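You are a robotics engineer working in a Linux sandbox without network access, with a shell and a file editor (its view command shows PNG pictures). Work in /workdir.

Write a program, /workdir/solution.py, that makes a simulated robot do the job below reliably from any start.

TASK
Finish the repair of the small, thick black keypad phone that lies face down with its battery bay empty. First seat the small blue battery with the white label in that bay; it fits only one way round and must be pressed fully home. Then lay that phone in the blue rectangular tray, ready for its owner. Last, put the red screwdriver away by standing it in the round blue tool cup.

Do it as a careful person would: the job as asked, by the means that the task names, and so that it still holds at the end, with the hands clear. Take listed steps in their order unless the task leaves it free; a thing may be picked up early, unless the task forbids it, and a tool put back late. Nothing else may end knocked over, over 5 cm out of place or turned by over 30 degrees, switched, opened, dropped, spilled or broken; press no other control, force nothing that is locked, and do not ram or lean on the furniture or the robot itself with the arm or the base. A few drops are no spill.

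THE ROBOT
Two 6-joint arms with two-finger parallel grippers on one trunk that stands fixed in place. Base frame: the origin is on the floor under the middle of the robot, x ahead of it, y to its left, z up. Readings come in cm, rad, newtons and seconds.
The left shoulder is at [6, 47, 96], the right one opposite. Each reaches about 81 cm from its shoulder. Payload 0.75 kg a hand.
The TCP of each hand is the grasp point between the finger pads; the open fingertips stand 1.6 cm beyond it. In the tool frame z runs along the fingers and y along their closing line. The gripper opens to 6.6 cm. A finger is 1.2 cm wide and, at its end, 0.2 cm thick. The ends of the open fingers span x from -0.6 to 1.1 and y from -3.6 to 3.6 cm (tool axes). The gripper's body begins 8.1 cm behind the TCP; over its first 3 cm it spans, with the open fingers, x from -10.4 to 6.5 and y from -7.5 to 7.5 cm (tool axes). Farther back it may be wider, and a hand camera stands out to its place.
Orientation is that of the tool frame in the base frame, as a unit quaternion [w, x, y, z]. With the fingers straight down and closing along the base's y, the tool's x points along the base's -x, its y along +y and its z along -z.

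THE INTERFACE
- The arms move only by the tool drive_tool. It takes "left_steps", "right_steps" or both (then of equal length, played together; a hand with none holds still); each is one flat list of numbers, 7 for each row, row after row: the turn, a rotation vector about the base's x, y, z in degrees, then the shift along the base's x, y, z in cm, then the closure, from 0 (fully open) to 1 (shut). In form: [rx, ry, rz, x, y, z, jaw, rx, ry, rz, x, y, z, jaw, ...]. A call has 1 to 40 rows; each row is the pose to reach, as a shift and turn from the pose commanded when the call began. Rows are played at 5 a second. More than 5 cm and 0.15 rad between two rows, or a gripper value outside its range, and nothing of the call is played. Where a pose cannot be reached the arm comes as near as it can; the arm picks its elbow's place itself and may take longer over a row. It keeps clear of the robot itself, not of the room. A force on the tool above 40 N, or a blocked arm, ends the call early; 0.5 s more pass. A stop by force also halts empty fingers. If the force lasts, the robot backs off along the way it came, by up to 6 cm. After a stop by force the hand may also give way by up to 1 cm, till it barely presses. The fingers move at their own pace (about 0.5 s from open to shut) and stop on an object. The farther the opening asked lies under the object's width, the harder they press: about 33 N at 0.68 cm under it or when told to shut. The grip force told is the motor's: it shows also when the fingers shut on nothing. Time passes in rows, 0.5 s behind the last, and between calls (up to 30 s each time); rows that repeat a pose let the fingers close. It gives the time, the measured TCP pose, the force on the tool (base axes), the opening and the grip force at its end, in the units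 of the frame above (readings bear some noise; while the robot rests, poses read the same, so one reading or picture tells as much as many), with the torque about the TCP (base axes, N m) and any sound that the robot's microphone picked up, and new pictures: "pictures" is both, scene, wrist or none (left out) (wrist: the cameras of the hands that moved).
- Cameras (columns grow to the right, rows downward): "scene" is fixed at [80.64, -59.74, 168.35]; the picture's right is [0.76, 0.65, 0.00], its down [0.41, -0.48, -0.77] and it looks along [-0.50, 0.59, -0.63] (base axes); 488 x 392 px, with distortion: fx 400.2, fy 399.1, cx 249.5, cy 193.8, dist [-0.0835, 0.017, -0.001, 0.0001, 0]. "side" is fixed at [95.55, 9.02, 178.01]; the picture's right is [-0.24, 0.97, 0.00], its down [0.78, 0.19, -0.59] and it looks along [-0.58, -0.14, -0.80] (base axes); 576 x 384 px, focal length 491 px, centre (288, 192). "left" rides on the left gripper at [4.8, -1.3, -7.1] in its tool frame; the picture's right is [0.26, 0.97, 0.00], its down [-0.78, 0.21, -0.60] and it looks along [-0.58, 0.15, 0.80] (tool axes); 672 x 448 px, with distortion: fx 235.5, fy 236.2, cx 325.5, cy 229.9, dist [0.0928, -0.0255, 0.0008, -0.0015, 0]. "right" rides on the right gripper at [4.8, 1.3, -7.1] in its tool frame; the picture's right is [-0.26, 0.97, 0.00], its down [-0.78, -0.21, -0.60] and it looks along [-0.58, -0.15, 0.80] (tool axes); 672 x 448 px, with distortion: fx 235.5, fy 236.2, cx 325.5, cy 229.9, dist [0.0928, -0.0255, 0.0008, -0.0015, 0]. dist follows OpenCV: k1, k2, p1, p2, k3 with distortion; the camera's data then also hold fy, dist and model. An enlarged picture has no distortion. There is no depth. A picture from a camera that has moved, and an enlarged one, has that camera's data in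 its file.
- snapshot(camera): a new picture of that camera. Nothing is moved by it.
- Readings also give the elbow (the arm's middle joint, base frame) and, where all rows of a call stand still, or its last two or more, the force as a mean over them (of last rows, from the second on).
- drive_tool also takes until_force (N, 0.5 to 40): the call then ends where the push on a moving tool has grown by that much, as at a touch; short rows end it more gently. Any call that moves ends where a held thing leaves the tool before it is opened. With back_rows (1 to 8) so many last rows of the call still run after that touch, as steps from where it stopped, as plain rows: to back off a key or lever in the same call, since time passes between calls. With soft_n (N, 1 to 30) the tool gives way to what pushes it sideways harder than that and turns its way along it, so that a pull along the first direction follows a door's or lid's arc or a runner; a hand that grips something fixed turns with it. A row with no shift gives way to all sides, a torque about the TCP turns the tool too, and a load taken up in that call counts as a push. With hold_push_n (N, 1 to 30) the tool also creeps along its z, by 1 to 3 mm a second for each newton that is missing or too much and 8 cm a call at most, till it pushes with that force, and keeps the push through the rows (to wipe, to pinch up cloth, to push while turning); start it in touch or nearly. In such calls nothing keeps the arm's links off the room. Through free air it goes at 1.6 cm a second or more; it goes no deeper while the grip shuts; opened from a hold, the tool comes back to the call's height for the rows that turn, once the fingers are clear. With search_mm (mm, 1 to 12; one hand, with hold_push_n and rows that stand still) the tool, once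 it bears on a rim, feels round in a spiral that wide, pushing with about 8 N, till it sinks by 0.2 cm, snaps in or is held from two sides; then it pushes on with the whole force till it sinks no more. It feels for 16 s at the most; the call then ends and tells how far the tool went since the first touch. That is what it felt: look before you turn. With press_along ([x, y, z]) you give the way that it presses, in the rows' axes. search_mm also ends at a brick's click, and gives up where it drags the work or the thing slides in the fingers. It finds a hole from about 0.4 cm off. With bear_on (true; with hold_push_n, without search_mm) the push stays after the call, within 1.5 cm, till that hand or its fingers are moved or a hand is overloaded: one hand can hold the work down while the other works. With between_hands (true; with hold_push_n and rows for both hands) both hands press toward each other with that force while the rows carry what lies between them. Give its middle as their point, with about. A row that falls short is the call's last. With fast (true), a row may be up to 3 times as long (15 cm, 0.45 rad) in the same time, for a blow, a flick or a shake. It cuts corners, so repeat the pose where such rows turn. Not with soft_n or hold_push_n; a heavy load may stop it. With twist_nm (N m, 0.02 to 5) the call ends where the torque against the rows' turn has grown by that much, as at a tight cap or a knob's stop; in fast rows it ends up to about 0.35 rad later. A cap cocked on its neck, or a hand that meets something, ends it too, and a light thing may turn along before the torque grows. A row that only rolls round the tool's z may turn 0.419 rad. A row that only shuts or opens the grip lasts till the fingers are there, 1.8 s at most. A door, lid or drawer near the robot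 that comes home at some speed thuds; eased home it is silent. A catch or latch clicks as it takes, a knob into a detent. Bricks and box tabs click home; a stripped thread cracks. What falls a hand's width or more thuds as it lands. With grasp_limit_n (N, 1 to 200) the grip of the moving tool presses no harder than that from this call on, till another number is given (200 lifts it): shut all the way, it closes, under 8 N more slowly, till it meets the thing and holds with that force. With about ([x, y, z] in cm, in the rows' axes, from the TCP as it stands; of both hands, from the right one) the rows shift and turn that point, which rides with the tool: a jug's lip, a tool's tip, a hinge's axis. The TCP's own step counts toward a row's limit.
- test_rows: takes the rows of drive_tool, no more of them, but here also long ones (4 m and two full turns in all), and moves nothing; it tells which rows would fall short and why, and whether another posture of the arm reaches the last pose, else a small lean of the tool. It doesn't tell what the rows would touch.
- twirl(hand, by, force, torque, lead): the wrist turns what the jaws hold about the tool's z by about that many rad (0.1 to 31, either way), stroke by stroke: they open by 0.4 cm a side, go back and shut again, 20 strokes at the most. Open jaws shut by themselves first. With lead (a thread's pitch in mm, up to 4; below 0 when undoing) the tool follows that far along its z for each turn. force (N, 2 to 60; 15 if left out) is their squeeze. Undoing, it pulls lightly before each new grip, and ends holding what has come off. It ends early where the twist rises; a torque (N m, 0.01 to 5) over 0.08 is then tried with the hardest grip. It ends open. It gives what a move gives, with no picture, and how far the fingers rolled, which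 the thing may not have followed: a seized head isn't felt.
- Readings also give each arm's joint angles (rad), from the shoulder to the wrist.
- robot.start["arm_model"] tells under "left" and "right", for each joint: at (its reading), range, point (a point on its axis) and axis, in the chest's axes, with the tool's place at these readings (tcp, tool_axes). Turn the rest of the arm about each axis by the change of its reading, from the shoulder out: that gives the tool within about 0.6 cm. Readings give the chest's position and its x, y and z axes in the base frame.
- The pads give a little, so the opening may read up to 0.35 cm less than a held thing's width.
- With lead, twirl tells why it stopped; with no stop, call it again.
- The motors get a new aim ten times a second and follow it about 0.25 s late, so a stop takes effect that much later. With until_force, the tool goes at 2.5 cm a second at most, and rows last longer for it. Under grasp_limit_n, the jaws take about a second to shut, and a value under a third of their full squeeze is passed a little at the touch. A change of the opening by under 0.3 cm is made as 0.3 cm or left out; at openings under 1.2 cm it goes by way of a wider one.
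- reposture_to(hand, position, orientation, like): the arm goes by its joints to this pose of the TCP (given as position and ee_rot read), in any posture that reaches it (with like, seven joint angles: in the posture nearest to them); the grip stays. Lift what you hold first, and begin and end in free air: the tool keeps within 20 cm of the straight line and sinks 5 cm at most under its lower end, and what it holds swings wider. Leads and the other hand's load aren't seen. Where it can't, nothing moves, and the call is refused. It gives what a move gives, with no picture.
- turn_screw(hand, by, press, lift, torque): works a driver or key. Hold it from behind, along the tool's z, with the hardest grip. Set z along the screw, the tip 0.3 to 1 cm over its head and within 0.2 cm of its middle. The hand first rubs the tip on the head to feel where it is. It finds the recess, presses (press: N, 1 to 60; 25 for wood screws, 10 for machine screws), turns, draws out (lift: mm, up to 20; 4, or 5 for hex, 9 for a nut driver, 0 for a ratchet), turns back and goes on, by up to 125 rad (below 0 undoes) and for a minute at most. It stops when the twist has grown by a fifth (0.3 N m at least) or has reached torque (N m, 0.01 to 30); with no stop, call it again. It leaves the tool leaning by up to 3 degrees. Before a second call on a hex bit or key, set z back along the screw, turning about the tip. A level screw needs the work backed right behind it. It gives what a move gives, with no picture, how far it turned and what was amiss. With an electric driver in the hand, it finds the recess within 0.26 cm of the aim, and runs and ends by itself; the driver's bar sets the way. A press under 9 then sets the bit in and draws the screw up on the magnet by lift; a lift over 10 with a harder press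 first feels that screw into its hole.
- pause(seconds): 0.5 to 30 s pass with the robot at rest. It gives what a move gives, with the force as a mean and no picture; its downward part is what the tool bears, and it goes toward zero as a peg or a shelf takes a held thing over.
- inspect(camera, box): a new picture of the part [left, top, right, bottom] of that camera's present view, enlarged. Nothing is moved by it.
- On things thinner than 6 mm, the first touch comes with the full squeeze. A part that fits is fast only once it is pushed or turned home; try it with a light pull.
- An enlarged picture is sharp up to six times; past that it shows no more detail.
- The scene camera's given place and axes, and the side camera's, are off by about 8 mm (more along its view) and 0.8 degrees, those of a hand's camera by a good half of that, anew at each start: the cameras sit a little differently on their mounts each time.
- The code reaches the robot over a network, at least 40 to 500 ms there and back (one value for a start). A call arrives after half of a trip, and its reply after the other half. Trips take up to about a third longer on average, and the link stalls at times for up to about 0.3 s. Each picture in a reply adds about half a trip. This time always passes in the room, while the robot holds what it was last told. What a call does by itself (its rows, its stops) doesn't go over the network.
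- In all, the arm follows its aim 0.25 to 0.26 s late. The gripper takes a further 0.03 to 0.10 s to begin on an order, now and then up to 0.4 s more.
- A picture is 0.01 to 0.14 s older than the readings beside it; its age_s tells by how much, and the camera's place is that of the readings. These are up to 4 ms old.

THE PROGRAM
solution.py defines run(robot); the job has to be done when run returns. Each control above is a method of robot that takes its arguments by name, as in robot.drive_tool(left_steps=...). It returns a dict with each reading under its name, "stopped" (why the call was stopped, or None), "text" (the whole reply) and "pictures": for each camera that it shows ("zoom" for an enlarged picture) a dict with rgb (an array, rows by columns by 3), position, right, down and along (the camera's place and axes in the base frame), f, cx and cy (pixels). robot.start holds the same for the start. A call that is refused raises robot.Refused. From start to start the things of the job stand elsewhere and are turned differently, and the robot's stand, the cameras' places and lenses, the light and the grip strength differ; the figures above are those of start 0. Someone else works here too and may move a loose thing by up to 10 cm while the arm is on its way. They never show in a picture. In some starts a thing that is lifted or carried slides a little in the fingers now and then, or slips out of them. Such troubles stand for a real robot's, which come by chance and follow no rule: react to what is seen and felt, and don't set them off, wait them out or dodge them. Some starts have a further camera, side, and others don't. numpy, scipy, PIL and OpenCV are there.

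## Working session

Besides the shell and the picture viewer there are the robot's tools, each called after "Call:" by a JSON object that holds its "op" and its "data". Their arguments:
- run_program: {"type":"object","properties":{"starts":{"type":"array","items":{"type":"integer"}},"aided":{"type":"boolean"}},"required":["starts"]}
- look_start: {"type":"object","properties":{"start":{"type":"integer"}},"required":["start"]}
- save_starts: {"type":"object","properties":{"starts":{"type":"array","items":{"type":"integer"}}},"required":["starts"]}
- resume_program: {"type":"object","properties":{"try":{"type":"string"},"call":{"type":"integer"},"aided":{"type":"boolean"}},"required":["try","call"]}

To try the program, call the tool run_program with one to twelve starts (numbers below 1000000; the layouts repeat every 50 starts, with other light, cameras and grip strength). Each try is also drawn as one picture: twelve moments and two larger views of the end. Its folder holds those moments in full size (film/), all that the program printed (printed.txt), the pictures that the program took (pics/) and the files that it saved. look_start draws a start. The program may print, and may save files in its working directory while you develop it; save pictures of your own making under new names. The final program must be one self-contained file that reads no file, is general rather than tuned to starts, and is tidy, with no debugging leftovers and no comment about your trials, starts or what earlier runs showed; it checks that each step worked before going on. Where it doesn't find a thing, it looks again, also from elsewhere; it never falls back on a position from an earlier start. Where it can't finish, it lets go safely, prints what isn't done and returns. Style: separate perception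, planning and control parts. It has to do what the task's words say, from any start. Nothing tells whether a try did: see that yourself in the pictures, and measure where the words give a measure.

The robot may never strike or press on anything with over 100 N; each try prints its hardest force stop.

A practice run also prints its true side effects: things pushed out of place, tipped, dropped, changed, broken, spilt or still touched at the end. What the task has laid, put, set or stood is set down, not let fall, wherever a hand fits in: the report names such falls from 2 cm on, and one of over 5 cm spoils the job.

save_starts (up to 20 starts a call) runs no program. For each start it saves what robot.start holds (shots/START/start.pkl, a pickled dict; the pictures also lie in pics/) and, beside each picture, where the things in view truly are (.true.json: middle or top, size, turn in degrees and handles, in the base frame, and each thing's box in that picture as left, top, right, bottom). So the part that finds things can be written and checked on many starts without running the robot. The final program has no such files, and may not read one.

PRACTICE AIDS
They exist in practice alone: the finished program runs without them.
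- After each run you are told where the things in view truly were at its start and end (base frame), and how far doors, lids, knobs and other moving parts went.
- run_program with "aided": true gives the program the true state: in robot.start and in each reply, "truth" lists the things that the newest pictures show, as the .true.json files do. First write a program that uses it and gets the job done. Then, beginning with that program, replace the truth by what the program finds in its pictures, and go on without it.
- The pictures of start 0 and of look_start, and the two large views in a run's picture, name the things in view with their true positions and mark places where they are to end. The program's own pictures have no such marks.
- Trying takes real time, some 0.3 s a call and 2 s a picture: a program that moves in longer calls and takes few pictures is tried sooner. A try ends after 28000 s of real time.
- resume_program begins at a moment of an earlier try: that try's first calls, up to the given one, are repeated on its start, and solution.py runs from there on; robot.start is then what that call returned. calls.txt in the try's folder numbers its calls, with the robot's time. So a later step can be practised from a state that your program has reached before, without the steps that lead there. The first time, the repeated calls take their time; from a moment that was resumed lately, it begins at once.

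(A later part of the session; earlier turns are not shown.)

```bash
cd /workdir && sed -n 330,654p src/p2_perception.py
```

```text
class Fingers(Shape):
    """The outline of the fully open fingers in the tool frame; it tells how the hand's camera sits."""
    contrast = 0.08
    search_widths = (0.5, 0.3, 0.15, 0.08)
    corners = box((-0.8, 1.6), (-4.3, 4.3), (-1.0, 1.6))

    def edges(self, eye):
        edges = []
        for side in (-1, 1):
            ridge, back, flare, end = (0.989, -0.12, 0.089, 1.66) if side * eye[1] > 0 else (0.955, -0.095, 0.208, 1.62)
            y = side * 3.3
            edges += [line((ridge + 0.056, side * 3.367, 1.35), (ridge + 0.492, side * 4.098, -0.6), side, 0.13),
                      line((0.1, y, end), (0.75, y, end), side, 0.07),
                      line((back - 0.25 * flare, y, 1.35), (back - 2.5 * flare, y, -0.9), -side, 0.14)]
        return np.vstack(edges)


BATTERY, PHONE, PHONE_BACK, LOADED_PHONE = Battery(), Phone(), PhoneBack(), LoadedPhone()
TRAY, CUP, SCREWDRIVER, FINGERS = Tray(), Cup(), Screwdriver(), Fingers()


# ---------------------------------------------------------------- perception: search and fit

@dataclass
class Sighting:
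    pose: np.ndarray
    support: float
    seen: float
    match: float = 0.0

    @property
    def evidence(self):
        """Edges that are found count for a sighting, edges that are missed against it, hidden ones not at all."""
        return self.seen * (self.support - 0.4)


def propose(shape, view, area, lift):
    """Likely flat poses in an area (x0, x1, y0, y1), by masked correlation in top views of the picture."""
    reach = np.linalg.norm(shape.corners[:, :2], axis=1).max() + 2.5
    half = int(reach / shape.grain)
    xs = np.arange(area[0] - half * shape.grain, area[1] + reach, shape.grain)
    ys = np.arange(area[2] - half * shape.grain, area[3] + reach, shape.grain)
    size = [fft.next_fast_len(len(axis), True) for axis in (xs, ys)]
    tops = []
    for height in shape.layers:
        points = np.stack(np.broadcast_arrays(xs[:, None], ys, COUNTER_Z + shape.rest_height + lift + height), -1)
        pixels = view.project(points)
        valid = np.float32(view.shows(pixels, 0))
        if not valid.any():
            return []
        level = view.level(shape.channel, pixels, 0.4 * shape.grain * view.scale(points[valid > 0]))
        level = (level - level[valid > 0].mean()) * valid
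        tops.append([fft.rfft2(layer, size) for layer in (valid, level, level * level)])

    def correlate(spectrum, kernel):
        return fft.irfft2(spectrum * kernel, size)[:len(xs) - 2 * half, :len(ys) - 2 * half]

    offsets = np.arange(-half, half + 1) * shape.grain
    scores = []
    for yaw in shape.yaws:
        cos, sin = np.cos(yaw), np.sin(yaw)
        paint = shape.paint(cos * offsets[:, None] + sin * offsets, cos * offsets - sin * offsets[:, None])
        mask = np.float32(~np.isnan(paint))
        paint = np.float32(np.nan_to_num(paint - np.nanmean(paint)))
        ones, plain, square = (np.conj(fft.rfft2(layer, size)) for layer in (mask, paint, paint * paint))
        score = 0
        for valid, level, level_square in tops:
            pixels = np.maximum(correlate(valid, ones), 1)
            level_sum, paint_sum = correlate(level, ones), correlate(valid, plain)
            level_spread = np.maximum(correlate(level_square, ones) - level_sum ** 2 / pixels, 0) + pixels * 0.08 ** 2
            paint_spread = np.maximum(correlate(valid, square) - paint_sum ** 2 / pixels, 0.7 * np.sum(paint * paint))
            shared = correlate(level, plain) - level_sum * paint_sum / pixels
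            score = score + shared / np.sqrt(level_spread * paint_spread) * (pixels > 0.5 * mask.sum())
        scores.append(score / len(tops))
    scores = np.array(scores)
    peaks = np.argwhere((scores == ndimage.maximum_filter(scores, (5, 9, 9), mode=("wrap", "nearest", "nearest")))
                        & (scores > shape.least_match))
    peaks = sorted(map(tuple, peaks), key=lambda peak: -scores[peak])[:shape.proposals]
    return [(flat_pose(xs[i + half], ys[j + half], shape.yaws[k]) @ shift(z=shape.rest_height + lift), float(scores[k, i, j]))
            for k, i, j in peaks]


def share_seen(edges, seen):
    """How much of a shape's edges is seen; it takes both lengthwise and crosswise ones."""
    lengthwise = np.abs(edges[:, 4]) > np.abs(edges[:, 3])
    if lengthwise.all() or not lengthwise.any():
        return seen.mean(-1)
    return np.sqrt(seen[..., lengthwise].mean(-1) * seen[..., ~lengthwise].mean(-1))


def measure_edges(shape, view, pose, width):
    """For the visible edge samples: their points, picture normals, nearest edge pixels and whether one was found."""
    edges = shape.edges(apply(inverse(pose), view.eye))
    points = apply(pose, edges[:, :3])
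    pixels = view.project(points)
    seen = view.shows(pixels)
    if seen.sum() < 8:
        return None
    share = share_seen(edges, seen)
    edges, pixels, points = edges[seen], pixels[seen], points[seen]
    tangents = unit(view.project(points + 0.01 * edges[:, 3:6] @ pose[:3, :3].T) - pixels)
    normals = tangents[:, ::-1] * (1, -1)
    scale = view.scale(points)
    radius = max(2.0, width * scale)
    blur = max(0.5, radius / 5)
    steps = np.linspace(-radius, radius, 25)
    across = pixels[:, None] + steps[:, None] * normals[:, None]
    slope = 0
    for along in np.linspace(-0.08, 0.08, 5) * scale:
        centre = across + along * tangents[:, None]
        offset = max(1.0, blur) * normals[:, None]
        slope = slope + (view.sample(shape.channel, centre + offset, blur) - view.sample(shape.channel, centre - offset, blur)) / 5
    polarity = edges[:, 6:]
    slope = np.where(polarity == 0, np.abs(slope), slope * polarity)
    inner = slope[:, 1:-1]
    crests = np.where((inner >= slope[:, :-2]) & (inner >= slope[:, 2:]), inner, 0)
    best = np.argmax(crests * np.exp(-(steps[1:-1] / radius) ** 2), axis=1)
    rows = np.arange(len(best))
    before, peak, after = slope[rows, best], slope[rows, best + 1], slope[rows, best + 2]
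    between = np.clip(0.5 * (before - after) / np.minimum(before - 2 * peak + after, -1e-6), -0.5, 0.5)
    targets = pixels + (steps[best + 1] + between * (steps[1] - steps[0]))[:, None] * normals
    found = crests[rows, best] > shape.contrast * (view.sample("light", targets[None], blur)[0] + 10)
    return edges[:, :3], normals, targets, found & view.shows(targets, 1), radius, share


def nudged(pose, step, pivot):
    """A pose shifted by a step's first half, and turned by its second half about a point of the pose's frame."""
    rotation = rotation_by(step[3:])
    return pose @ pose_of(rotation, step[:3] + pivot - rotation @ pivot)


LYING, LEANING = (3, 3, 1, 0.07, 0.07, 0.3), (3, 3, 2, 0.3, 0.3, 0.3)


def fit(shape, views, guess, leeway, widths=None, pivot=np.zeros(3)):
    """Fit a shape's pose to the edges in the views. `leeway` is how far the guess may be off."""
    step, leeway = np.zeros(6), np.array(leeway, float)
    for width in np.repeat(widths or shape.search_widths, 2):
        measured = [(view, measure_edges(shape, view, nudged(guess, step, pivot), width)) for view in views]
        measured = [(view, *edges) for view, edges in measured if edges]
        if not measured:
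            return Sighting(guess, 0.0, 0.0)

        def misses(step):
            pose = nudged(guess, step, pivot)
            return np.concatenate([np.sum((view.project(apply(pose, points)) - targets) * normals, axis=1) / radius
                                   for view, points, normals, targets, _, radius, _ in measured])

        found = np.concatenate([edges[4] for edges in measured])
        miss = misses(step)
        slopes = np.column_stack([(misses(step + 1e-4 * axis) - miss) / 1e-4 for axis in np.eye(6)])
        change = np.zeros(6)
        for softness in (0.6, 0.4, 0.25, 0.15):
            weights = found / (1 + ((miss + slopes @ change) / softness) ** 2) ** 2 / 0.5 ** 2
            normal = slopes.T @ (slopes * weights[:, None]) + np.diag(leeway ** -2)
            change = -np.linalg.solve(normal, slopes.T @ (weights * miss) + step / leeway ** 2)
        step = step + change
    support = np.mean(found & (np.abs(misses(step)) < 0.45))
    return Sighting(nudged(guess, step, pivot), float(support), max(edges[6] for edges in measured))


def search(shape, view, area, lift=0.0):
    """The sightings of a shape about so far over an area of the counter, the best first. Off the counter it may lean."""
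    if shape is LOADED_PHONE:
        guesses = [(sighting.pose @ inverse(PHONE.seat), sighting.match)
                   for sighting in search(BATTERY, view, area, lift + PHONE.seat[2, 3])]
    else:
        guesses = propose(shape, view, area, lift)
    sightings = []
    for guess, match in guesses:
        sighting = fit(shape, [view], guess, LEANING if lift > 1 else LYING)
        sighting.match = match
        if shape.coloured_right(view, sighting.pose):
            sightings.append(sighting)
    return sorted(sightings, key=lambda sighting: -sighting.evidence - sighting.match)


def scan(shape, view, guess, distance, angle):
    """The few poses near a guess, shifted across the view and turned in their plane, whose edges match the picture best."""
    grain = shape.search_widths[2]
    edges = shape.edges(apply(inverse(guess), view.eye))
    steps = grain * np.arange(-int(distance / grain), int(distance / grain) + 1)
    offsets = box(steps, steps, [0]) @ view.pose[:3, :3].T
    reach = np.linalg.norm(edges[:, :2], axis=1).max()
    yaws = grain / reach * np.arange(-int(angle * reach / grain), int(angle * reach / grain) + 1)
    scores = []
    for yaw in yaws:
        pose = guess @ turn("z", yaw)
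        points = apply(pose, edges[:, :3]) + offsets[:, None]
        pixels = view.project(points)
        blur = max(0.5, 0.4 * grain * view.scale(points[len(offsets) // 2]))
        sideways = 1.5 * blur * unit(view.project(points + 0.01 * edges[:, 3:6] @ pose[:3, :3].T) - pixels)[..., ::-1] * (1, -1)
        slope = view.sample(shape.channel, pixels + sideways, blur) - view.sample(shape.channel, pixels - sideways, blur)
        slope = np.where(edges[:, 6] == 0, np.abs(slope), slope * edges[:, 6]) / (view.sample("light", pixels, blur) + 10)
        scores.append(np.mean(view.shows(pixels) * (np.clip(slope / (3 * shape.contrast), 0, 1) - 0.2), axis=1))
    scores = np.reshape(scores, (len(yaws), len(steps), len(steps)))
    peaks = sorted(map(tuple, np.argwhere(scores == ndimage.maximum_filter(scores, 3))), key=lambda peak: -scores[peak])
    return [shift(*offsets[i * len(steps) + j]) @ guess @ turn("z", yaws[k]) for k, i, j in peaks[:4]]


def laid_flat(shape, pose):
    return flat_pose(*pose[:2, 3], yaw_of(pose)) @ shift(z=shape.rest_height)


def around(pose, distance):
    x, y = pose[:2, 3]
    return x - distance, x + distance, y - distance, y + distance


def like(shape, pose, other):
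    """Of the poses in which a thing looks the same, the one that is nearest to another."""
    if shape is CUP:
        return pose @ turn("z", -turned(pose, other))
    return pose @ turn("z", np.pi) if shape is TRAY and abs(turned(pose, other)) > np.pi / 2 else pose


def has_moved(shape, pose, before, distance=3.5):
    return apart(pose, before) > distance or abs(turned(like(shape, pose, before), before)) > 0.19


def convincing(shape, view, sightings, doubt):
    """The sightings that convince. The less is seen and the less is known of the place, the better the edges have to match."""
    for sighting in sightings:
        needed = shape.least_support + 0.3 * min(doubt, 1) * max(0.8 - sighting.seen, 0)
        if sighting.seen > shape.least_seen and sighting.support >= needed and shape.coloured_right(view, sighting.pose):
            yield sighting


def best_of(sightings):
    """The best of some sightings, or None. Earlier ones are preferred, and a very good one is taken at once."""
    best = None
    for sighting in sightings:
        if best is None or sighting.evidence > best.evidence + 0.02:
            best = sighting
        if best.support > 0.9 and best.seen > 0.6:
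            break
    return best


def in_plain_view(shape, view, sighting):
    """Whether most of a thing is seen, and a flat one not edge on."""
    from_above = unit(apply(inverse(sighting.pose), view.eye))[2] > 0.35
    return sighting.seen > 0.5 and (from_above or shape in (CUP, SCREWDRIVER))


def recognise(shape, view, guess, doubt):
    """A convincing sighting of a thing that is expected within `doubt` of a pose, or None."""
    angle = 0.02 + 0.03 * doubt
    leeway = (doubt + 0.3, doubt + 0.3, 0.2 + 0.4 * doubt, angle, angle, 3 * angle)

    def sightings():
        yield fit(shape, [view], guess, leeway)
        for farther in (0, -1, 1) if doubt >= 1 else (0,):
            middle = shift(*farther * view.pose[:3, 2]) @ guess
            for start in [middle] + scan(shape, view, middle, doubt + 0.6, 0.0 if shape is CUP else 2 * angle):
                yield fit(shape, [view], start, leeway, shape.search_widths[2:])
        if doubt >= 1:
            yield from search(shape, view, around(guess, doubt + 2.0), guess[2, 3] - COUNTER_Z - shape.rest_height)

    def leaning():
        for pitch, roll in ((0, 0), (0.3, 0), (-0.3, 0), (0, 0.4), (0, -0.4)) if shape.may_lean and doubt >= 1 else ():
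            yield fit(shape, [view], guess @ turn("x", pitch) @ turn("y", roll), LEANING)

    return best_of(convincing(shape, view, sightings(), doubt)) or best_of(convincing(shape, view, leaning(), doubt))


def recognise_held(shape, view, guess, pivot):
    """A convincing sighting of a thing in the fingers, which may have slid, sunk or swung about a point of it; or None."""
    slides = [(along, 0) for along in (0, 0.35, -0.35, 0.75, -0.75, 1.2, -1.2)] + [(0, -0.5), (0, -1.0)]
    starts = (nudged(guess, np.array([0, *slide, swing, 0, 0]), pivot) for swing in (0, 0.2, -0.2, 0.4, -0.4, 0.6, -0.6) for slide in slides)
    sightings = (fit(shape, [view], start, (0.25, 0.5, 0.35, 0.17, 0.04, 0.04), shape.search_widths[1:], pivot) for start in starts)
    if shape is SCREWDRIVER:
        # It is seen through the gap between the fingers, and how much of it they hide is not known.
        view.hidden[:] = 0
        return best_of(sighting for sighting in sightings if sighting.support > 0.3 and sighting.seen > 0.5)
    return best_of(convincing(shape, view, sightings, 1.0))


def against_seat(things):
    """The battery's pose in the frame of its seat."""
    return inverse(things[PHONE] @ PHONE.seat) @ things[BATTERY]


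def over_bay(offset):
    """Whether a battery at this pose against its seat lies the right way round, with most of it over the bay."""
    return abs(offset[0, 3]) < 1.2 and abs(offset[1, 3]) < 0.6 and abs(turned(offset, np.eye(4))) < 0.4


def covers_plate(offset):
    """Whether a battery at this pose against its seat may hide the plate that the phone is known by."""
    return apply(PHONE.seat @ offset, BATTERY.corners)[:, 1].max() > 2.4


def in_bay(offset):
    """Whether a battery at this pose against its seat lies within the bay, ready to be pressed."""
    return np.linalg.norm(offset[:2, 3]) < 0.25 and abs(turned(offset, np.eye(4))) < 0.07 and offset[2, 3] < 0.33


def is_home(offset, before, snap_heard):
    """Whether a pressed battery is fully home, from its poses against its seat now and before the press."""
    if snap_heard:
        return tilt_of(offset) < 0.06 and (offset[2, 3] < 0.11 or before[2, 3] - offset[2, 3] > 0.07)
    return tilt_of(offset) < 0.03 and offset[2, 3] < 0.035


def in_tray(things):
    """Whether the phone lies flat on the tray's floor."""
    pose = inverse(things[TRAY]) @ things[LOADED_PHONE]
    return abs(pose[0, 3]) < 3.0 and abs(pose[1, 3]) < 1.6 and pose[2, 3] < 1.0 and tilt_of(pose) < 0.1


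def red_in_cup(view, cup):
    """The area of red within the cup's mouth, in cm^2."""
    steps = np.arange(-3.3, 3.35, 0.1)
    points = box(steps, steps, [CUP.height])
    pixels = view.project(apply(cup, points[np.hypot(*points[:, :2].T) < 3.3]))
    return 0.01 * np.sum((view.level("red", pixels[None], 0.5)[0] > 0.4) & view.shows(pixels, 0))


def find_fingers(views):
    """Where the open fingers truly are in views given in the tool frame."""
    starts = [(0, 0, 0), *box((-0.4, 0.4), (-0.4, 0.4), (-0.5, 0.5))]
    loose = [fit(FINGERS, views, shift(*start), (1.2, 1.2, 1.2, 0.006, 0.006, 0.006)) for start in starts]
    best = max(loose, key=lambda sighting: sighting.support)
    return fit(FINGERS, views, best.pose, (1, 1, 1, 0.004, 0.004, 0.004), (0.15, 0.08, 0.06))
```

```bash
cd /workdir && for s in 211 227 249; do echo == $s; n=$(grep -n "cup cannot" runs/034_start$s/log.txt | head -1 | cut -d: -f1); sed -n "$((n-32)),$((n+32))p" runs/034_start$s/log.txt | grep -v "settle\|slide" | cut -c1-200; done
```

```text
== 211
136  199.7   GRIP 0.69
138  201.6 v043_held sup 0.86 seen 0.70 delta [-0.09  0.02 -0.29 -1.87 -0.01  0.01]
138  201.6 PLAN screwdriver left cost 1.8 y -4.4 tilt -2 roll -0 cam +1 goal tilt 80
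138  201.6   viewpoint ['cup'] [-6.12 -9.19  2.  ]
139  210.6   travel left [ 48.06   3.9  103.04] err [ 0.08 -0.18 -0.47] 1.7 q [-1.13  1.08  0.59  1.34  1.53 -1.64]
140  210.6 v044_Cup_FAIL doubt 3.045341769847004
142  210.6 v045_Cup doubt 2.0 sup 1.00 seen 0.81 delta [ 0.06  0.06  0.14 -0.27  0.14 -0.19] 
142  210.6   watch []
144  210.6 v046_Cup_FAIL doubt 2.0
144  210.6   viewpoint ['cup'] [-6.12 -9.19  4.  ]
145  214.2   travel left [ 48.06   3.9  105.04] err [ 0.04 -0.06 -0.16] 0.5 q [-1.13  1.08  0.52  1.34  1.56 -1.59]
146  214.2 v047_Cup_FAIL doubt 3.2335483706988937
148  214.2 v048_Cup doubt 2.0 sup 1.00 seen 0.81 delta [ 0.06  0.05  0.14 -0.42  0.25 -0.05] 
148  214.2   watch []
149  214.2   viewpoint ['cup'] [-9.19 -9.19  6.  ]
150  218.0   travel left [ 44.99   3.9  107.04] err [ 0.13 -0.16 -0.64] 0.7 q [-1.17  1.02  0.59  1.34  1.61 -1.6 ]
151  218.0 v049_Cup_FAIL doubt 3.6391964628637146
153  218.0 v050_Cup doubt 2.0 sup 1.00 seen 0.81 delta [ 0.02  0.04  0.09 -0.21  0.16  0.61] 
153  218.0   watch []
155  225.9   travel left [29.94 -0.85 94.35] err [-0.31  0.49  0.7 ] 3.7 q [-1.09  0.87  0.72 -0.04  1.57 -2.46]
156  225.9 v051_held sup 0.81 seen 0.69 delta [ 0.05  0.09  0.21  2.   -0.02  0.38]
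159  232.6 LET GO
162  245.3   travel left [ 25.    40.88 113.  ] err [ 0.57 -0.09  0.86] 3.1 q [-0.27 -0.23  1.52 -0.04  1.92 -0.28]
162  245.3 >>> setback: the cup cannot be seen from near
164  245.3 v052_Cup doubt 2.0 sup 1.00 seen 0.81 delta [ 0.07  0.07  0.16 -0.18  0.04 -0.58] 
164  245.3 PLAN screwdriver left cost 1.5 y -3.8 tilt -18 roll 0 cam +1 goal tilt 64
165  248.8   viewpoint ['screwdr'] [0. 0. 4.]
166  257.3   travel left [29.95 -1.02 95.61] err [-0.02  0.02 -0.09] 0.7 q [-1.02  0.71  1.02 -0.27  1.23 -2.26]
167  257.3 v053_Screwd doubt 2.0 sup 0.90 seen 1.00 delta [ 0.04 -0.23 -0.38 -1.67 -0.12  0.45] 
167  257.3   lean left [-1.06 -1.51 -0.2 ] dz 0.09
169  257.3 v054_Cup doubt 2.0 sup 1.00 seen 0.81 delta [ 0.03  0.04  0.12 -0.34  0.25  0.55] 
169  257.3   watch []
171  257.3   watch []
171  257.3 PLAN screwdriver left cost 1.5 y -3.8 tilt -18 roll 0 cam +1 goal tilt 64
172  260.9   viewpoint ['screwdr'] [0.  0.  1.5]
173  262.7   travel left [29.91 -0.94 93.11] err [-0.2   0.12  0.23] 0.3 q [-1.02  0.72  1.08 -0.26  1.16 -2.26]
174  262.7 v055_Screwd doubt 0.8 sup 0.95 seen 0.89 delta [ 0.15 -0.    0.03  0.11  0.01 -0.55] 
174  262.7   lean left [-0.95 -1.53 -0.2 ] dz 0.07
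181  273.1   GRIP 0.69
183  274.9 v056_held sup 0.88 seen 0.83 delta [ 0.02 -0.01  0.02  0.33 -0.03  0.81]
183  274.9 PLAN screwdriver left cost 1.2 y -3.8 tilt -18 roll -0 cam +1 goal tilt 64
183  274.9   viewpoint ['cup'] [ -9.19 -12.25   2.  ]
184  285.0   travel left [ 45.22   0.56 102.77] err [ 0.02 -0.2   0.04] 2.8 q [-1.16  0.99  0.6   1.06  1.42 -1.43]
185  285.0 v057_Cup doubt 3.7956312078229155 sup 0.91 seen 1.00 delta [ 0.77 -0.76  0.47 -0.89 -2.35  3.43] 
185  285.0   lean left [-0.19  0.86 -0.17] dz -0.19
186  285.0 v058_held sup 0.85 seen 0.83 delta [-0.08 -0.01  0.04 -0.31 -0.02 -0.28]
186  285.0 PLAN screwdriver left cost 1.2 y -3.7 tilt -18 roll -0 cam +1 goal tilt 64
186  285.0   viewpoint ['cup'] [ -8.89 -11.85   2.  ]
== 227
146  217.2   GRIP 0.69
148  219.0 v049_held sup 0.72 seen 0.77 delta [-0.01  0.03  0.16  4.71 -0.01  0.53]
148  219.0 PLAN screwdriver left cost 2.5 y -4.5 tilt 5 roll 0 cam +1 goal tilt 87
148  219.0   viewpoint ['cup'] [-24.5   -9.19   2.  ]
150  230.0   travel left [ 33.51   8.53 103.65] err [ 0.17 -0.24  0.64] 3.1 q [-1.35  0.79  1.1   1.28  1.82 -1.96]
151  230.0 v050_Cup_FAIL doubt 5.340630065097718
153  230.0 v051_Cup doubt 2.0 sup 0.97 seen 1.00 delta [-0.    0.   -0.02 -0.03 -0.04 -0.13] 
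153  230.0   watch []
154  230.0   viewpoint ['cup'] [-24.5   -9.19   4.  ]
155  232.6   travel left [ 33.51   8.53 105.65] err [ 0.02 -0.16 -0.12] 0.3 q [-1.35  0.79  1.05  1.26  1.85 -1.94]
156  232.6 v052_Cup_FAIL doubt 5.431237655100633
158  232.6 v053_Cup doubt 2.0 sup 0.97 seen 1.00 delta [ 0.01  0.    0.    0.02 -0.03  0.6 ] 
158  232.6   watch []
159  232.6   viewpoint ['cup'] [-24.5   -9.19   6.  ]
160  235.2   travel left [ 33.51   8.53 107.65] err [ 0.03 -0.14 -0.23] 0.1 q [-1.35  0.76  1.02  1.28  1.86 -1.89]
161  235.2 v054_Cup_FAIL doubt 5.543353474076039
163  235.2 v055_Cup doubt 2.0 sup 0.97 seen 1.00 delta [ 0.02 -0.    0.04  0.05  0.01  1.66] 
163  235.2   watch []
165  242.4   travel left [34.09  6.42 94.39] err [-0.18  0.53  0.41] 2.2 q [-0.98  0.7   1.02  0.05  1.45 -2.09]
166  242.4 v056_held sup 0.68 seen 0.77 delta [-0.09 -0.05  0.15  0.42 -0.02  0.6 ]
169  248.3 LET GO
171  258.9   travel left [ 25.   40.9 113. ] err [ 0.61 -0.3   1.11] 2.9 q [-0.25 -0.25  1.54 -0.07  1.88 -0.3 ]
171  258.9 >>> setback: the cup cannot be seen from near
173  258.9 v057_Cup doubt 2.0 sup 0.94 seen 1.00 delta [ 0.02 -0.    0.05  0.08  0.01  0.58] 
173  258.9 PLAN screwdriver left cost 1.5 y -3.8 tilt -12 roll 0 cam +1 goal tilt 70
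174  261.6   viewpoint ['screwdr'] [0. 0. 4.]
175  269.0   travel left [33.96  6.26 95.64] err [-0.09  0.16 -0.03] 0.7 q [-0.89  0.61  1.16 -0.21  1.27 -1.91]
176  269.0 v058_Screwd doubt 2.0488988884069905 sup 0.89 seen 1.00 delta [ 0.06  0.03  0.08 -0.53 -0.06  0.51] 
176  269.0   lean left [ 1.57  0.5  -1.73] dz -0.19
178  269.0 v059_Cup doubt 2.0 sup 0.94 seen 1.00 delta [ 0.03 -0.01  0.08  0.13  0.05  0.8 ] 
178  269.0   watch []
180  269.0 v060_Tray doubt 2.0 sup 0.94 seen 0.81 delta [-0.02  0.01  0.02 -0.06  0.06 -0.07] 
180  269.0   watch []
180  269.0 PLAN screwdriver left cost 1.5 y -3.8 tilt -12 roll 0 cam +1 goal tilt 70
181  272.0   viewpoint ['screwdr'] [0.  0.  1.5]
182  273.6   travel left [33.83  6.24 93.14] err [-0.07  0.04  0.15] 0.2 q [-0.89  0.63  1.21 -0.22  1.2  -1.91]
183  273.6 v061_Screwd doubt 0.8 sup 0.99 seen 0.89 delta [-0.07 -0.04  0.15  0.94  0.03  0.07] 
183  273.6   lean left [ 2.4   0.08 -1.72] dz -0.27
187  279.2   GRIP 0.69
189  281.0 v062_held sup 0.67 seen 0.85 delta [-0.01  0.02 -0.04  4.07 -0.03  1.1 ]
189  281.0 PLAN screwdriver left cost 1.5 y -3.8 tilt -8 roll 0 cam +1 goal tilt 74
189  281.0   viewpoint ['cup'] [ -9.19 -15.31   2.  ]
191  294.2   travel left [ 48.72   2.2  102.65] err [ 0.16 -0.34  0.23] 2.4 q [-1.12  1.1   0.49  1.25  1.46 -1.56]
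192  294.2 v063_Cup doubt 4.208121585342608 sup 0.95 seen 0.88 delta [ 0.79  0.45 -0.57  1.72  1.39 -3.41] 
192  294.2   lean left [ 0.56 -1.15 -1.68] dz 0.62
193  294.2 v064_held sup 0.68 seen 0.85 delta [ 0.05  0.07  0.12 -1.65 -0.   -0.49]
193  294.2 PLAN screwdriver left cost 1.4 y -3.9 tilt -10 roll 0 cam +1 goal tilt 72
193  294.2   viewpoint ['cup'] [ -5.92 -11.85   2.  ]
194  298.8   travel left [ 53.34   5.7  102.73] err [ 0.03  0.05 -0.55] 0.6 q [-1.02  1.07  0.59  1.25  1.37 -1.58]
195  298.8 v065_Cup doubt 3.461626123023183 sup 0.98 seen 0.71 delta [-0.31  0.11  0.02 -0.04 -0.12  0.74] 
== 249
156  253.5 v051_held sup 0.78 seen 0.85 delta [ 0.02  0.02  0.08 -0.96  0.02  0.28]
156  253.5 PLAN screwdriver right cost 1.6 y -3.8 tilt -13 roll -0 cam +1 goal tilt 69
156  253.5   viewpoint ['cup'] [-12.25  -6.12   2.  ]
158  268.9   travel right [ 42.3   -3.98 102.69] err [ 0.23  0.25 -0.09] 2.9 q [ 0.76  0.41  1.61  1.58  0.31 -1.78]
159  268.9 v052_Cup_FAIL doubt 3.47826488691355
161  268.9 v053_Cup doubt 2.0 sup 0.97 seen 1.00 delta [-0.07  0.02 -0.22 -0.07 -0.36  3.78] 
161  268.9   watch []
163  268.9 v054_Cup_FAIL doubt 2.0
163  268.9   viewpoint ['cup'] [-15.31  -9.19   4.  ]
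164  274.2   travel right [ 39.23  -7.05 104.69] err [-0.02  0.06 -0.02] 0.6 q [ 0.75  0.25  1.78  1.69  0.35 -1.89]
165  274.2 v055_Cup_FAIL doubt 4.218309543213556
167  274.2 v056_Cup doubt 2.0 sup 0.97 seen 1.00 delta [-0.02  0.01 -0.06  0.   -0.08  3.21] 
167  274.2   watch []
169  274.2 v057_Cup_FAIL doubt 2.0
170  274.2 v058_Cup_FAIL doubt 2.0
170  274.2   viewpoint ['cup'] [-18.38 -12.25   6.  ]
171  279.9   travel right [ 36.17 -10.11 106.69] err [ 0.16 -0.16  0.02] 0.3 q [ 0.73  0.09  1.9   1.58  0.37 -1.79]
172  279.9 v059_Cup_FAIL doubt 4.943257409678322
174  279.9 v060_Cup doubt 2.0 sup 0.96 seen 1.00 delta [-0.01  0.   -0.01 -0.    0.01 -4.6 ] 
174  279.9   watch []
176  279.9 v061_Cup_FAIL doubt 2.0
177  279.9 v062_Cup_FAIL doubt 2.0
178  290.8   travel right [ 32.99 -27.42  93.96] err [-0.34 -0.16  0.03] 2.6 q [ 0.75  0.11  1.91 -0.23  1.01 -2.25]
179  290.8 v063_held sup 0.77 seen 0.85 delta [ 0.02  0.01 -0.07  1.91  0.01 -0.8 ]
182  297.3 LET GO
185  309.8   travel right [ 25.   -40.91 113.  ] err [0.28 0.16 0.02] 2.1 q [ 0.37 -0.28  1.6  -0.06  1.84  0.39]
185  309.8 >>> setback: the cup cannot be seen from near
187  309.8 v064_Cup doubt 2.0 sup 0.97 seen 1.00 delta [-0.01 -0.   -0.02  0.09 -0.06 -0.11] 
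187  309.8 PLAN screwdriver right cost 1.7 y -3.8 tilt -12 roll 0 cam +1 goal tilt 70
188  313.0   viewpoint ['screwdr'] [0. 0. 4.]
190  323.1   travel right [ 33.15 -27.58  95.64] err [-0.04 -0.14 -0.13] 1.6 q [ 0.74  0.1   1.87 -0.23  1.06 -2.27]
191  323.1 v065_Screwd doubt 2.0 sup 1.00 seen 1.00 delta [ 0.13 -0.06 -0.12 -2.29  0.05 -0.21] 
191  323.1   lean right [ 2.36 -0.03  1.8 ] dz 0.05
193  323.1 v066_Cup doubt 2.0 sup 0.97 seen 1.00 delta [ 0.04 -0.01  0.12  0.07  0.17 -1.59] 
193  323.1   watch []
195  323.1 v067_Tray doubt 2.0 sup 0.91 seen 1.00 delta [-0.01 -0.    0.01  0.06  0.09  0.01] 
195  323.1   watch []
195  323.1 PLAN screwdriver right cost 1.7 y -3.8 tilt -12 roll 0 cam +1 goal tilt 70
196  326.2   viewpoint ['screwdr'] [0.  0.  1.5]
197  327.9   travel right [ 33.29 -27.7   93.14] err [0.1  0.06 0.12] 0.5 q [ 0.72  0.13  1.91 -0.21  0.98 -2.27]
198  327.9 v068_Screwd doubt 0.8 sup 0.91 seen 1.00 delta [-0.08 -0.12 -0.03 -0.14  0.01  0.66] 
198  327.9   lean right [ 2.35 -0.17  1.81] dz 0.07
203  335.6   GRIP 0.69
205  337.7 v069_held sup 0.77 seen 0.85 delta [0.03 0.01 0.18 1.68 0.03 0.08]
205  337.7 PLAN screwdriver right cost 1.6 y -3.8 tilt -10 roll -0 cam +1 goal tilt 72
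205  337.7   viewpoint ['cup'] [ -3.06 -24.5    2.  ]
207  350.4   travel right [ 51.36 -22.53 102.65] err [-0.02  0.14 -0.55] 2.3 q [ 0.21  0.41  1.66  1.47  0.84 -1.9 ]
208  350.4 v070_Cup doubt 5.032626048839694 sup 0.99 seen 1.00 delta [ -3.82   1.86  -0.16   0.8    1.4  -10.39] 
208  350.4   lean right [ 1.31 -1.4   1.84] dz 0.70
208  350.4 >>> setback: the cup has moved
208  350.4 PLAN screwdriver right cost 1.4 y -3.8 tilt -10 roll -0 cam +1 goal tilt 72
208  350.4   viewpoint ['cup'] [ -3.06 -24.5    2.  ]
209  353.3   travel right [ 47.95 -20.62 102.65] err [ 0.23 -0.02  0.36] 0.5 q [ 0.26  0.34  1.78  1.6   0.82 -2.01]
```

```bash
cd /workdir && cat src/p4_control.py
```

```text
# ---------------------------------------------------------------- control: the arms

class Setback(Exception):
    """Something went wrong that a fresh attempt may put right."""


class Lost(Setback):
    """A thing was not found anywhere."""


class Arm:
    """One arm with its gripper and camera.

    The readings are off by a lean and an offset that change slowly with the posture. They are
    measured against things that lie flat, and `pose` and all targets are free of them.
    """
    play = np.array([2.5, 19, 5, 1, 2, 2]) * 1e-3
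    sag = np.array([0, 26, 0, 0, 0, 0]) * 1e-3
    least_bend = 0.5

    def __init__(self, robot, side):
        self.robot, self.side = robot, side
        self.kinematics = Kinematics(robot.start, side)
        self.lean, self.offset, self.mount = np.eye(3), np.zeros(3), np.eye(4)
        self.hand, self.jaw, self.snap_heard = Hand(), 0.0, False
        self.note(robot.start)
        self.first_picture, self.first_reading = robot.start["pictures"][side], self.reading

    def note(self, reply):
        w, x, y, z = reply[self.side + "_ee_rot"]
        self.reading = pose_of(Rotation.from_quat([x, y, z, w]).as_matrix(), reply[self.side + "_position"])
        self.hand.opening = float(reply[self.side + "_opening"])
        self.bears_on = reply[self.side + "_wrist_force"][2] > 15

    @property
    def pose(self):
        return pose_of(self.lean @ self.reading[:3, :3], self.reading[:3, 3] + self.offset)

    def as_read(self, pose):
        return pose_of(self.lean.T @ pose[:3, :3], pose[:3, 3] - self.offset)

    def strain(self, poses, slack=1.0):
        return self.kinematics.strain(poses, slack)

    def levelled(self, seen, yaw=None):
        """The turn about the tool that makes a pose level, and gives it this yaw if given; and the pose so turned."""
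        rotation = rotation_by(unit(np.cross(seen[:3, 2], (0, 0, 1))) * tilt_of(seen))
        if yaw is not None:
            rotation = rotation_by((0, 0, yaw - yaw_of(rotation @ seen[:3, :3]))) @ rotation
        tool = self.pose[:3, 3]
        return rotation, pose_of(rotation @ seen[:3, :3], tool + rotation @ (seen[:3, 3] - tool))

    def drive(self, readings, **options):
        """Play a row for each of these poses, given as they would be read."""
        base, reply = self.reading, None
        for first in range(0, len(readings), 40):
            chunk = readings[first:first + 40]
            rows = [[*np.degrees(rotation_vector(pose @ inverse(base))), *(pose - base)[:3, 3], self.jaw] for pose in chunk]
            reply = self.robot.drive_tool(**{self.side + "_steps": np.ravel(rows).tolist()}, **options)
            self.note(reply)
            self.snap_heard |= any(sound in reply["text"].partition("heard:")[2] for sound in ("snap", "click"))
            base = chunk[-1]
            if reply["stopped"]:
                break
        return reply

    def rows(self, corners, stride):
        """Poses that lead through the corners, each joint pushed through its play and let off at the end, less the arm's sag."""
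        start = joints = self.kinematics.joints(self.reading)
        points = []
        for corner in corners:
            target = self.kinematics.joints(self.as_read(corner), self.least_bend)
            change = target - joints
            span = max(np.abs(change[:3]) @ (60, 60, 45) + np.abs(change[3:5]).sum() * 20, np.abs(change[5]) * 28)
            if span < 0.02:
                continue
            push = np.clip(change / 0.002, -1, 1) * self.play
            points += [point + push for point in [joints, *between(joints, target, int(span / stride) + 1), target]]
            joints = target
        poses = [self.reading]
        for point in points + [joints]:
            pose = self.kinematics.forward(point - self.sag * (np.sin(point) - np.sin(start)))
            distance, angle = gap(poses[-1], pose)
            count = int(max(distance / 4.8, angle / 0.145)) + 1
            poses += [blend(poses[-1], pose, (step + 1) / count) for step in range(count)]
        return poses[1:]

    def move(self, *corners, stride=4.0):
        reply = self.drive(self.rows(corners, stride))
        if self.hand.load and self.hand.opening < 0.5 * HANDLING[self.hand.load].width:
            raise Setback(f"the {self.hand.load.name} slipped out of the fingers")
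        if reply["stopped"]:
            raise Setback(f"the {self.side} arm was stopped: {reply['stopped']}")

    def slide(self, target, stride=1.5):
        """Move along a straight line."""
        count = int(gap(self.pose, target)[0] / 5) + 1
        self.move(*(blend(self.pose, target, (step + 1) / count) for step in range(count)), stride=stride)

    def settle(self, target, tolerance=0.1, goes=4):
        """Move straight to a near target, and correct until the reading is within the tolerance or the hand bears on something."""
        for _ in range(goes):
            distance, angle = gap(self.pose, target)
            if distance + 4 * angle < tolerance or self.bears_on and target[2, 3] < self.pose[2, 3]:
                break
            self.slide(target)

    def touch_down(self, target, tolerance):
        """Lower the load to where it rests. It may touch early, and then every correction only adds to the push."""
        self.settle(target, tolerance, goes=2)

    def rise(self, height):
        """Move straight up. After a press that takes several goes, since the soft joints unwind first."""
        target = shift(z=height) @ self.pose
        for _ in range(6):
            self.slide(target)
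            if target[2, 3] - self.pose[2, 3] < 0.3 + 0.2 * height:
                break

    def travel(self, target, things):
        corners = route(self.kinematics, self.pose, target, self.hand, things)
        if corners is None:
            raise Setback(f"the {self.side} hand has no clear way")
        self.move(*corners, stride=3.0 if self.hand.load else 4.0)

    def set_opening(self, opening):
        self.jaw = float(np.clip(1 - opening / FULL_OPENING, 0, 1))
        self.drive([self.reading] * 2)

    def press(self, force, way=np.zeros(3)):
        """Press straight down for some seconds, then go along a level way while pressing on."""
        stroke = between(self.reading, shift(*way) @ self.reading, int(np.linalg.norm(way) / 0.4) + 1)
        self.drive([self.reading] * 14 + stroke, hold_push_n=force, press_along=[0, 0, -1])

    def eye(self):
        """The hand's camera in the tool frame, with the fingers and the load marked as hidden."""
        view = View(self.first_picture, self.mount @ inverse(self.first_reading))
        for hull in self.hand.hulls():
            view.hide(hull)
        return view

    def calibrate(self):
        """Find how the camera sits on its mount, from the open fingers before two backgrounds."""
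        first = View(self.first_picture, inverse(self.first_reading))
        sighting = find_fingers([first, View(zoom(self.robot, self.side, first, FINGERS.corners, 1.0), inverse(self.reading))])
        self.mount = inverse(sighting.pose)
        return sighting.support > 0.5

    def view(self, points=None, margin=0.0):
        """A new picture with the fingers marked as hidden, enlarged around some points if these are given."""
        if points is None:
            picture = self.robot.snapshot(camera=self.side)["pictures"][self.side]
        else:
            picture = zoom(self.robot, self.side, self.eye(), apply(inverse(self.pose), points), margin)
        view = View(picture, self.pose @ self.mount @ inverse(self.reading))
        for hull in finger_hulls(self.hand.opening):
            view.hide(apply(self.pose, hull))
        return view


def zoom(robot, camera, view, points, margin):
    """An enlarged picture of what a camera's view shows of some points and a margin around them."""
    pixels, pad = view.project(points), margin * view.scale(points)
    low = np.clip(pixels.min(0) - pad, 0, view.size - 60)
    high = np.clip(pixels.max(0) + pad, low + 60, view.size)
    return robot.inspect(camera=camera, box=[int(value) for value in (*low, *high)])["pictures"]["zoom"]


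# ---------------------------------------------------------------- control: looking

class FixedCamera:
    """A camera in the room. It remembers where it saw things that no hand has touched since.

    Its offset is measured against the first sighting of such a thing by a hand's camera.
    """

    def __init__(self, robot, name, arms):
        self.robot, self.name, self.arms = robot, name, arms
        self.eye = np.array(robot.start["pictures"][name]["position"])
        self.seen, self.offset = {}, None

    def view(self, points=None, margin=0.0):
        """A new picture with the hands marked as hidden, enlarged around some points if these are given."""
        if points is None:
            view = View(self.robot.snapshot(camera=self.name)["pictures"][self.name])
        else:
            view = View(zoom(self.robot, self.name, View(self.robot.start["pictures"][self.name]), points, margin))
        for arm in self.arms:
            for hull in arm.hand.hulls() + HAND_PARTS:
                view.hide(apply(arm.pose, hull), 0.6)
        return view

    def view_of(self, area):
        return self.view(box(area[:2], area[2:], (COUNTER_Z, COUNTER_Z + 4)))

    def grounded(self, shape, pose):
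        """A sighting slid along its ray to the counter, since the ray is known better than the distance."""
        ray = pose[:3, 3] - self.eye
        return shift(*ray * (COUNTER_Z + shape.rest_height - pose[2, 3]) / ray[2]) @ pose

    def corrected(self, pose):
        return pose if self.offset is None else shift(*self.offset) @ pose


class Lookout:
    """Keeps the poses of the things that no hand holds, as the cameras show them."""
    area = (22, 72, -44, 48)
    tiles = ((24, 64, -38, 2), (24, 64, -16, 24), (24, 64, 6, 46))

    def __init__(self, robot, arms):
        self.cameras = [FixedCamera(robot, name, arms) for name in ("side", "scene") if name in robot.start["pictures"]]
        self.things = {}

    def put(self, shape, pose):
        """Note a thing's pose. What lies on the thing goes along."""
        if shape in self.things:
            pose = like(shape, pose, self.things[shape])
            for rider in riders_of(shape, self.things):
                self.things[rider] = pose @ inverse(self.things[shape]) @ self.things[rider]
        self.things[shape] = pose

    def touch(self, shape):
        """Note that a thing may have been shifted or turned."""
        for camera in self.cameras:
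            camera.seen.pop(shape, None)

    def take(self, shape):
        """Strike a thing off; gives its pose."""
        self.touch(shape)
        return self.things.pop(shape)

    def witness(self, shape, pose):
        """The fixed camera that saw a thing at about this pose, or None."""
        return next((camera for camera in self.cameras
                     if shape in camera.seen and not has_moved(shape, pose, camera.corrected(camera.seen[shape]), 4.5)), None)

    def rests(self, shape, pose):
        """Whether a thing seen at this pose lies on the bare counter."""
        if not shape.may_lean or self.witness(shape, pose) and lies_flat(shape, self.things[shape]) and tilt_of(pose) < 0.2:
            return True
        level = abs(pose[2, 3] - COUNTER_Z - shape.rest_height) < 2.3 and tilt_of(pose) < 0.13
        return level and not supports_of(shape, pose, self.things)

    def put_as_seen(self, shape, pose):
        self.put(shape, laid_flat(shape, pose) if self.rests(shape, pose) else pose)

    def look_of(self, shape):
        return PHONE_BACK if shape is PHONE and riders_of(PHONE, self.things) else shape

    def is_masked(self, shape):
        """Whether a thing may not be recognised for what lies on it."""
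        return self.look_of(shape) is PHONE_BACK and covers_plate(against_seat(self.things))

    def spot(self, shape, view, area, enlarged):
        """Search a view for a thing; gives the likely pose that an enlarged picture bears out best, or None."""
        def confirmed(candidates):
            for candidate in candidates:
                if candidate.support > 0.6 * shape.least_support:
                    close = enlarged(apply(candidate.pose, shape.corners), 2.5)
                    sighting = recognise(self.look_of(shape), close, candidate.pose, 2.0)
                    if sighting and in_plain_view(shape, close, sighting):
                        yield sighting

        for lift in (0.0, 1.4, 3.0) if shape.may_lean and shape in self.things else (0.0,):
            sighting = best_of(confirmed(search(self.look_of(shape), view, area, lift)[:2]))
            if sighting:
                return sighting.pose
        return None

    def locate(self, camera, shape, view, area):
        """Search a fixed camera's view for a thing; gives its pose, or None."""
        pose = self.spot(shape, view, area, camera.view)
        if pose is None or supports_of(shape, camera.corrected(pose), self.things):
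            return pose
        return camera.grounded(shape, pose)

    def note(self, camera, shape, pose):
        """Note a fixed camera's sighting."""
        self.touch(shape)
        self.put_as_seen(shape, camera.corrected(pose))
        camera.seen[shape] = pose

    def find(self, shapes):
        """Search the fixed cameras' pictures: where the things last were, whole, and in parts. Gives those not found."""
        missing = list(shapes)
        last = [around(self.things[shape], 14) for shape in shapes if shape in self.things]
        for area, camera in itertools.product((*last, self.area, *self.tiles), self.cameras):
            view = missing and (camera.view() if area is self.area else camera.view_of(area))
            for shape in list(missing):
                pose = self.locate(camera, shape, view, area)
                if pose is not None:
                    self.note(camera, shape, pose)
                    missing.remove(shape)
        return missing

    def watch(self, shape):
        """Look for a thing with the fixed cameras around where it was; gives the camera that sees it, and its pose there."""
        area = around(self.things[shape], 13)
        for camera in sorted(self.cameras, key=lambda camera: shape not in camera.seen):
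            pose = self.locate(camera, shape, camera.view_of(area), area)
            if pose is not None:
                return camera, pose
        return None, None

    def was_moved(self, shape):
        """Whether a fixed camera shows a thing at another place than before; that place is noted."""
        camera, pose = self.watch(shape)
        moved = camera and (has_moved(shape, pose, camera.seen[shape], 1.5) if shape in camera.seen
                            else has_moved(shape, camera.corrected(pose), self.things[shape], 4.5))
        if moved:
            self.note(camera, shape, pose)
        return bool(moved)

    def sighting(self, arm, shape, doubt):
        """A hand camera's sighting of a thing, or None. The hand's lean makes the doubt grow with the distance."""
        guess = self.things[shape]
        doubt *= max(np.linalg.norm((arm.pose @ arm.eye().pose - guess)[:3, 3]) / 13, 1)
        return recognise(self.look_of(shape), self.covered(arm.view(apply(guess, shape.corners), doubt + 0.4), arm, shape), guess, doubt)

    def look(self, arm, shape, doubt):
        """Sight a thing with a hand's camera where it is expected; tells whether it was seen."""
        sighting = self.sighting(arm, shape, doubt)
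        if sighting:
            self.accept(arm, shape, sighting.pose)
        return sighting is not None

    def glance(self, arm, shape, doubt):
        """Sight a thing on the side, if enough of it shows, and learn nothing else from it."""
        sighting = self.sighting(arm, shape, doubt)
        if sighting and sighting.seen > 0.45:
            self.put_as_seen(shape, sighting.pose)

    def look_around(self, arm, shape, area):
        """Search all of a hand camera's picture for a thing; tells whether it was seen."""
        def view(*part):
            return self.covered(arm.view(*part), arm, None)

        pose = self.spot(shape, view(), area, view)
        if pose is not None:
            self.accept(arm, shape, pose)
        return pose is not None

    def covered(self, view, arm, shape):
        """The view with what the hand's load covers marked as hidden, and what lies on the thing."""
        if arm.hand.load:
            view.hide(apply(arm.pose @ arm.hand.grip, arm.hand.load.corners))
        for rider in riders_of(shape, self.things):
            view.hide(apply(self.things[rider], rider.corners))
        return view

    def measure_grip(self, arm):
        """Measure how the load lies in the hand; tells whether it was seen."""
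        load, expected = arm.hand.load, arm.pose @ arm.hand.grip
        pivot = apply(inverse(arm.hand.grip), FINGERTIP) * (0, 1, 0)
        sighting = recognise_held(load, arm.view(apply(expected, load.corners), 1.5), expected, pivot)
        if sighting:
            arm.hand.grip = inverse(arm.pose) @ sighting.pose
        return sighting is not None

    def accept(self, arm, shape, seen):
        """Note a hand camera's sighting, and learn from it the errors of the arm and of the fixed camera."""
        camera = self.witness(shape, seen)
        if self.rests(shape, seen):
            rotation, level = arm.levelled(seen, yaw_of(like(shape, camera.seen[shape], seen)) if camera else None)
            seen = laid_flat(shape, level)
            arm.lean, arm.offset = rotation @ arm.lean, arm.offset + (seen - level)[:3, 3]
        self.put(shape, seen)
        if camera and camera.offset is None:
            camera.offset = (seen - camera.seen[shape])[:3, 3] * (1, 1, 0)
            for other in without(camera.seen, shape):
                self.things[other] = camera.corrected(self.things[other])
```

```bash
cd /workdir/dev && cat sv.py | head -40; python sv.py 034_start211 3 0.6 44 46 47 49 57 && cp m.png m1.png; python sv.py 034_start227 3 0.6 50 52 54 63 && cp m.png m2.png; python sv.py 034_start249 3 0.6 52 54 55 57 59 70 && cp m.png m3.png
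```

```text
# sv.py RUNPREFIX cols scale n1 n2 ... | pattern
from lib import *
run=glob.glob('/workdir/runs/%s*'%sys.argv[1])[0]; ims=[]
for a in sys.argv[4:]:
    if '-' in a: lo,hi=map(int,a.split('-')); fs=sum([glob.glob(run+'/v%03d_*.pkl'%i) for i in range(lo,hi+1)],[])
    else: fs=sorted(glob.glob(run+('/v%03d_*.pkl'%int(a) if a.isdigit() else '/v*%s*.pkl'%a)))
    for f in fs:
        v,it=loadv(f); im=overlay(v,it[:1]); cv2.putText(im,os.path.basename(f)[:-4],(5,25),0,0.9,(255,255,0),2); ims.append(im)
mont(ims,int(sys.argv[2]),float(sys.argv[3]))
```

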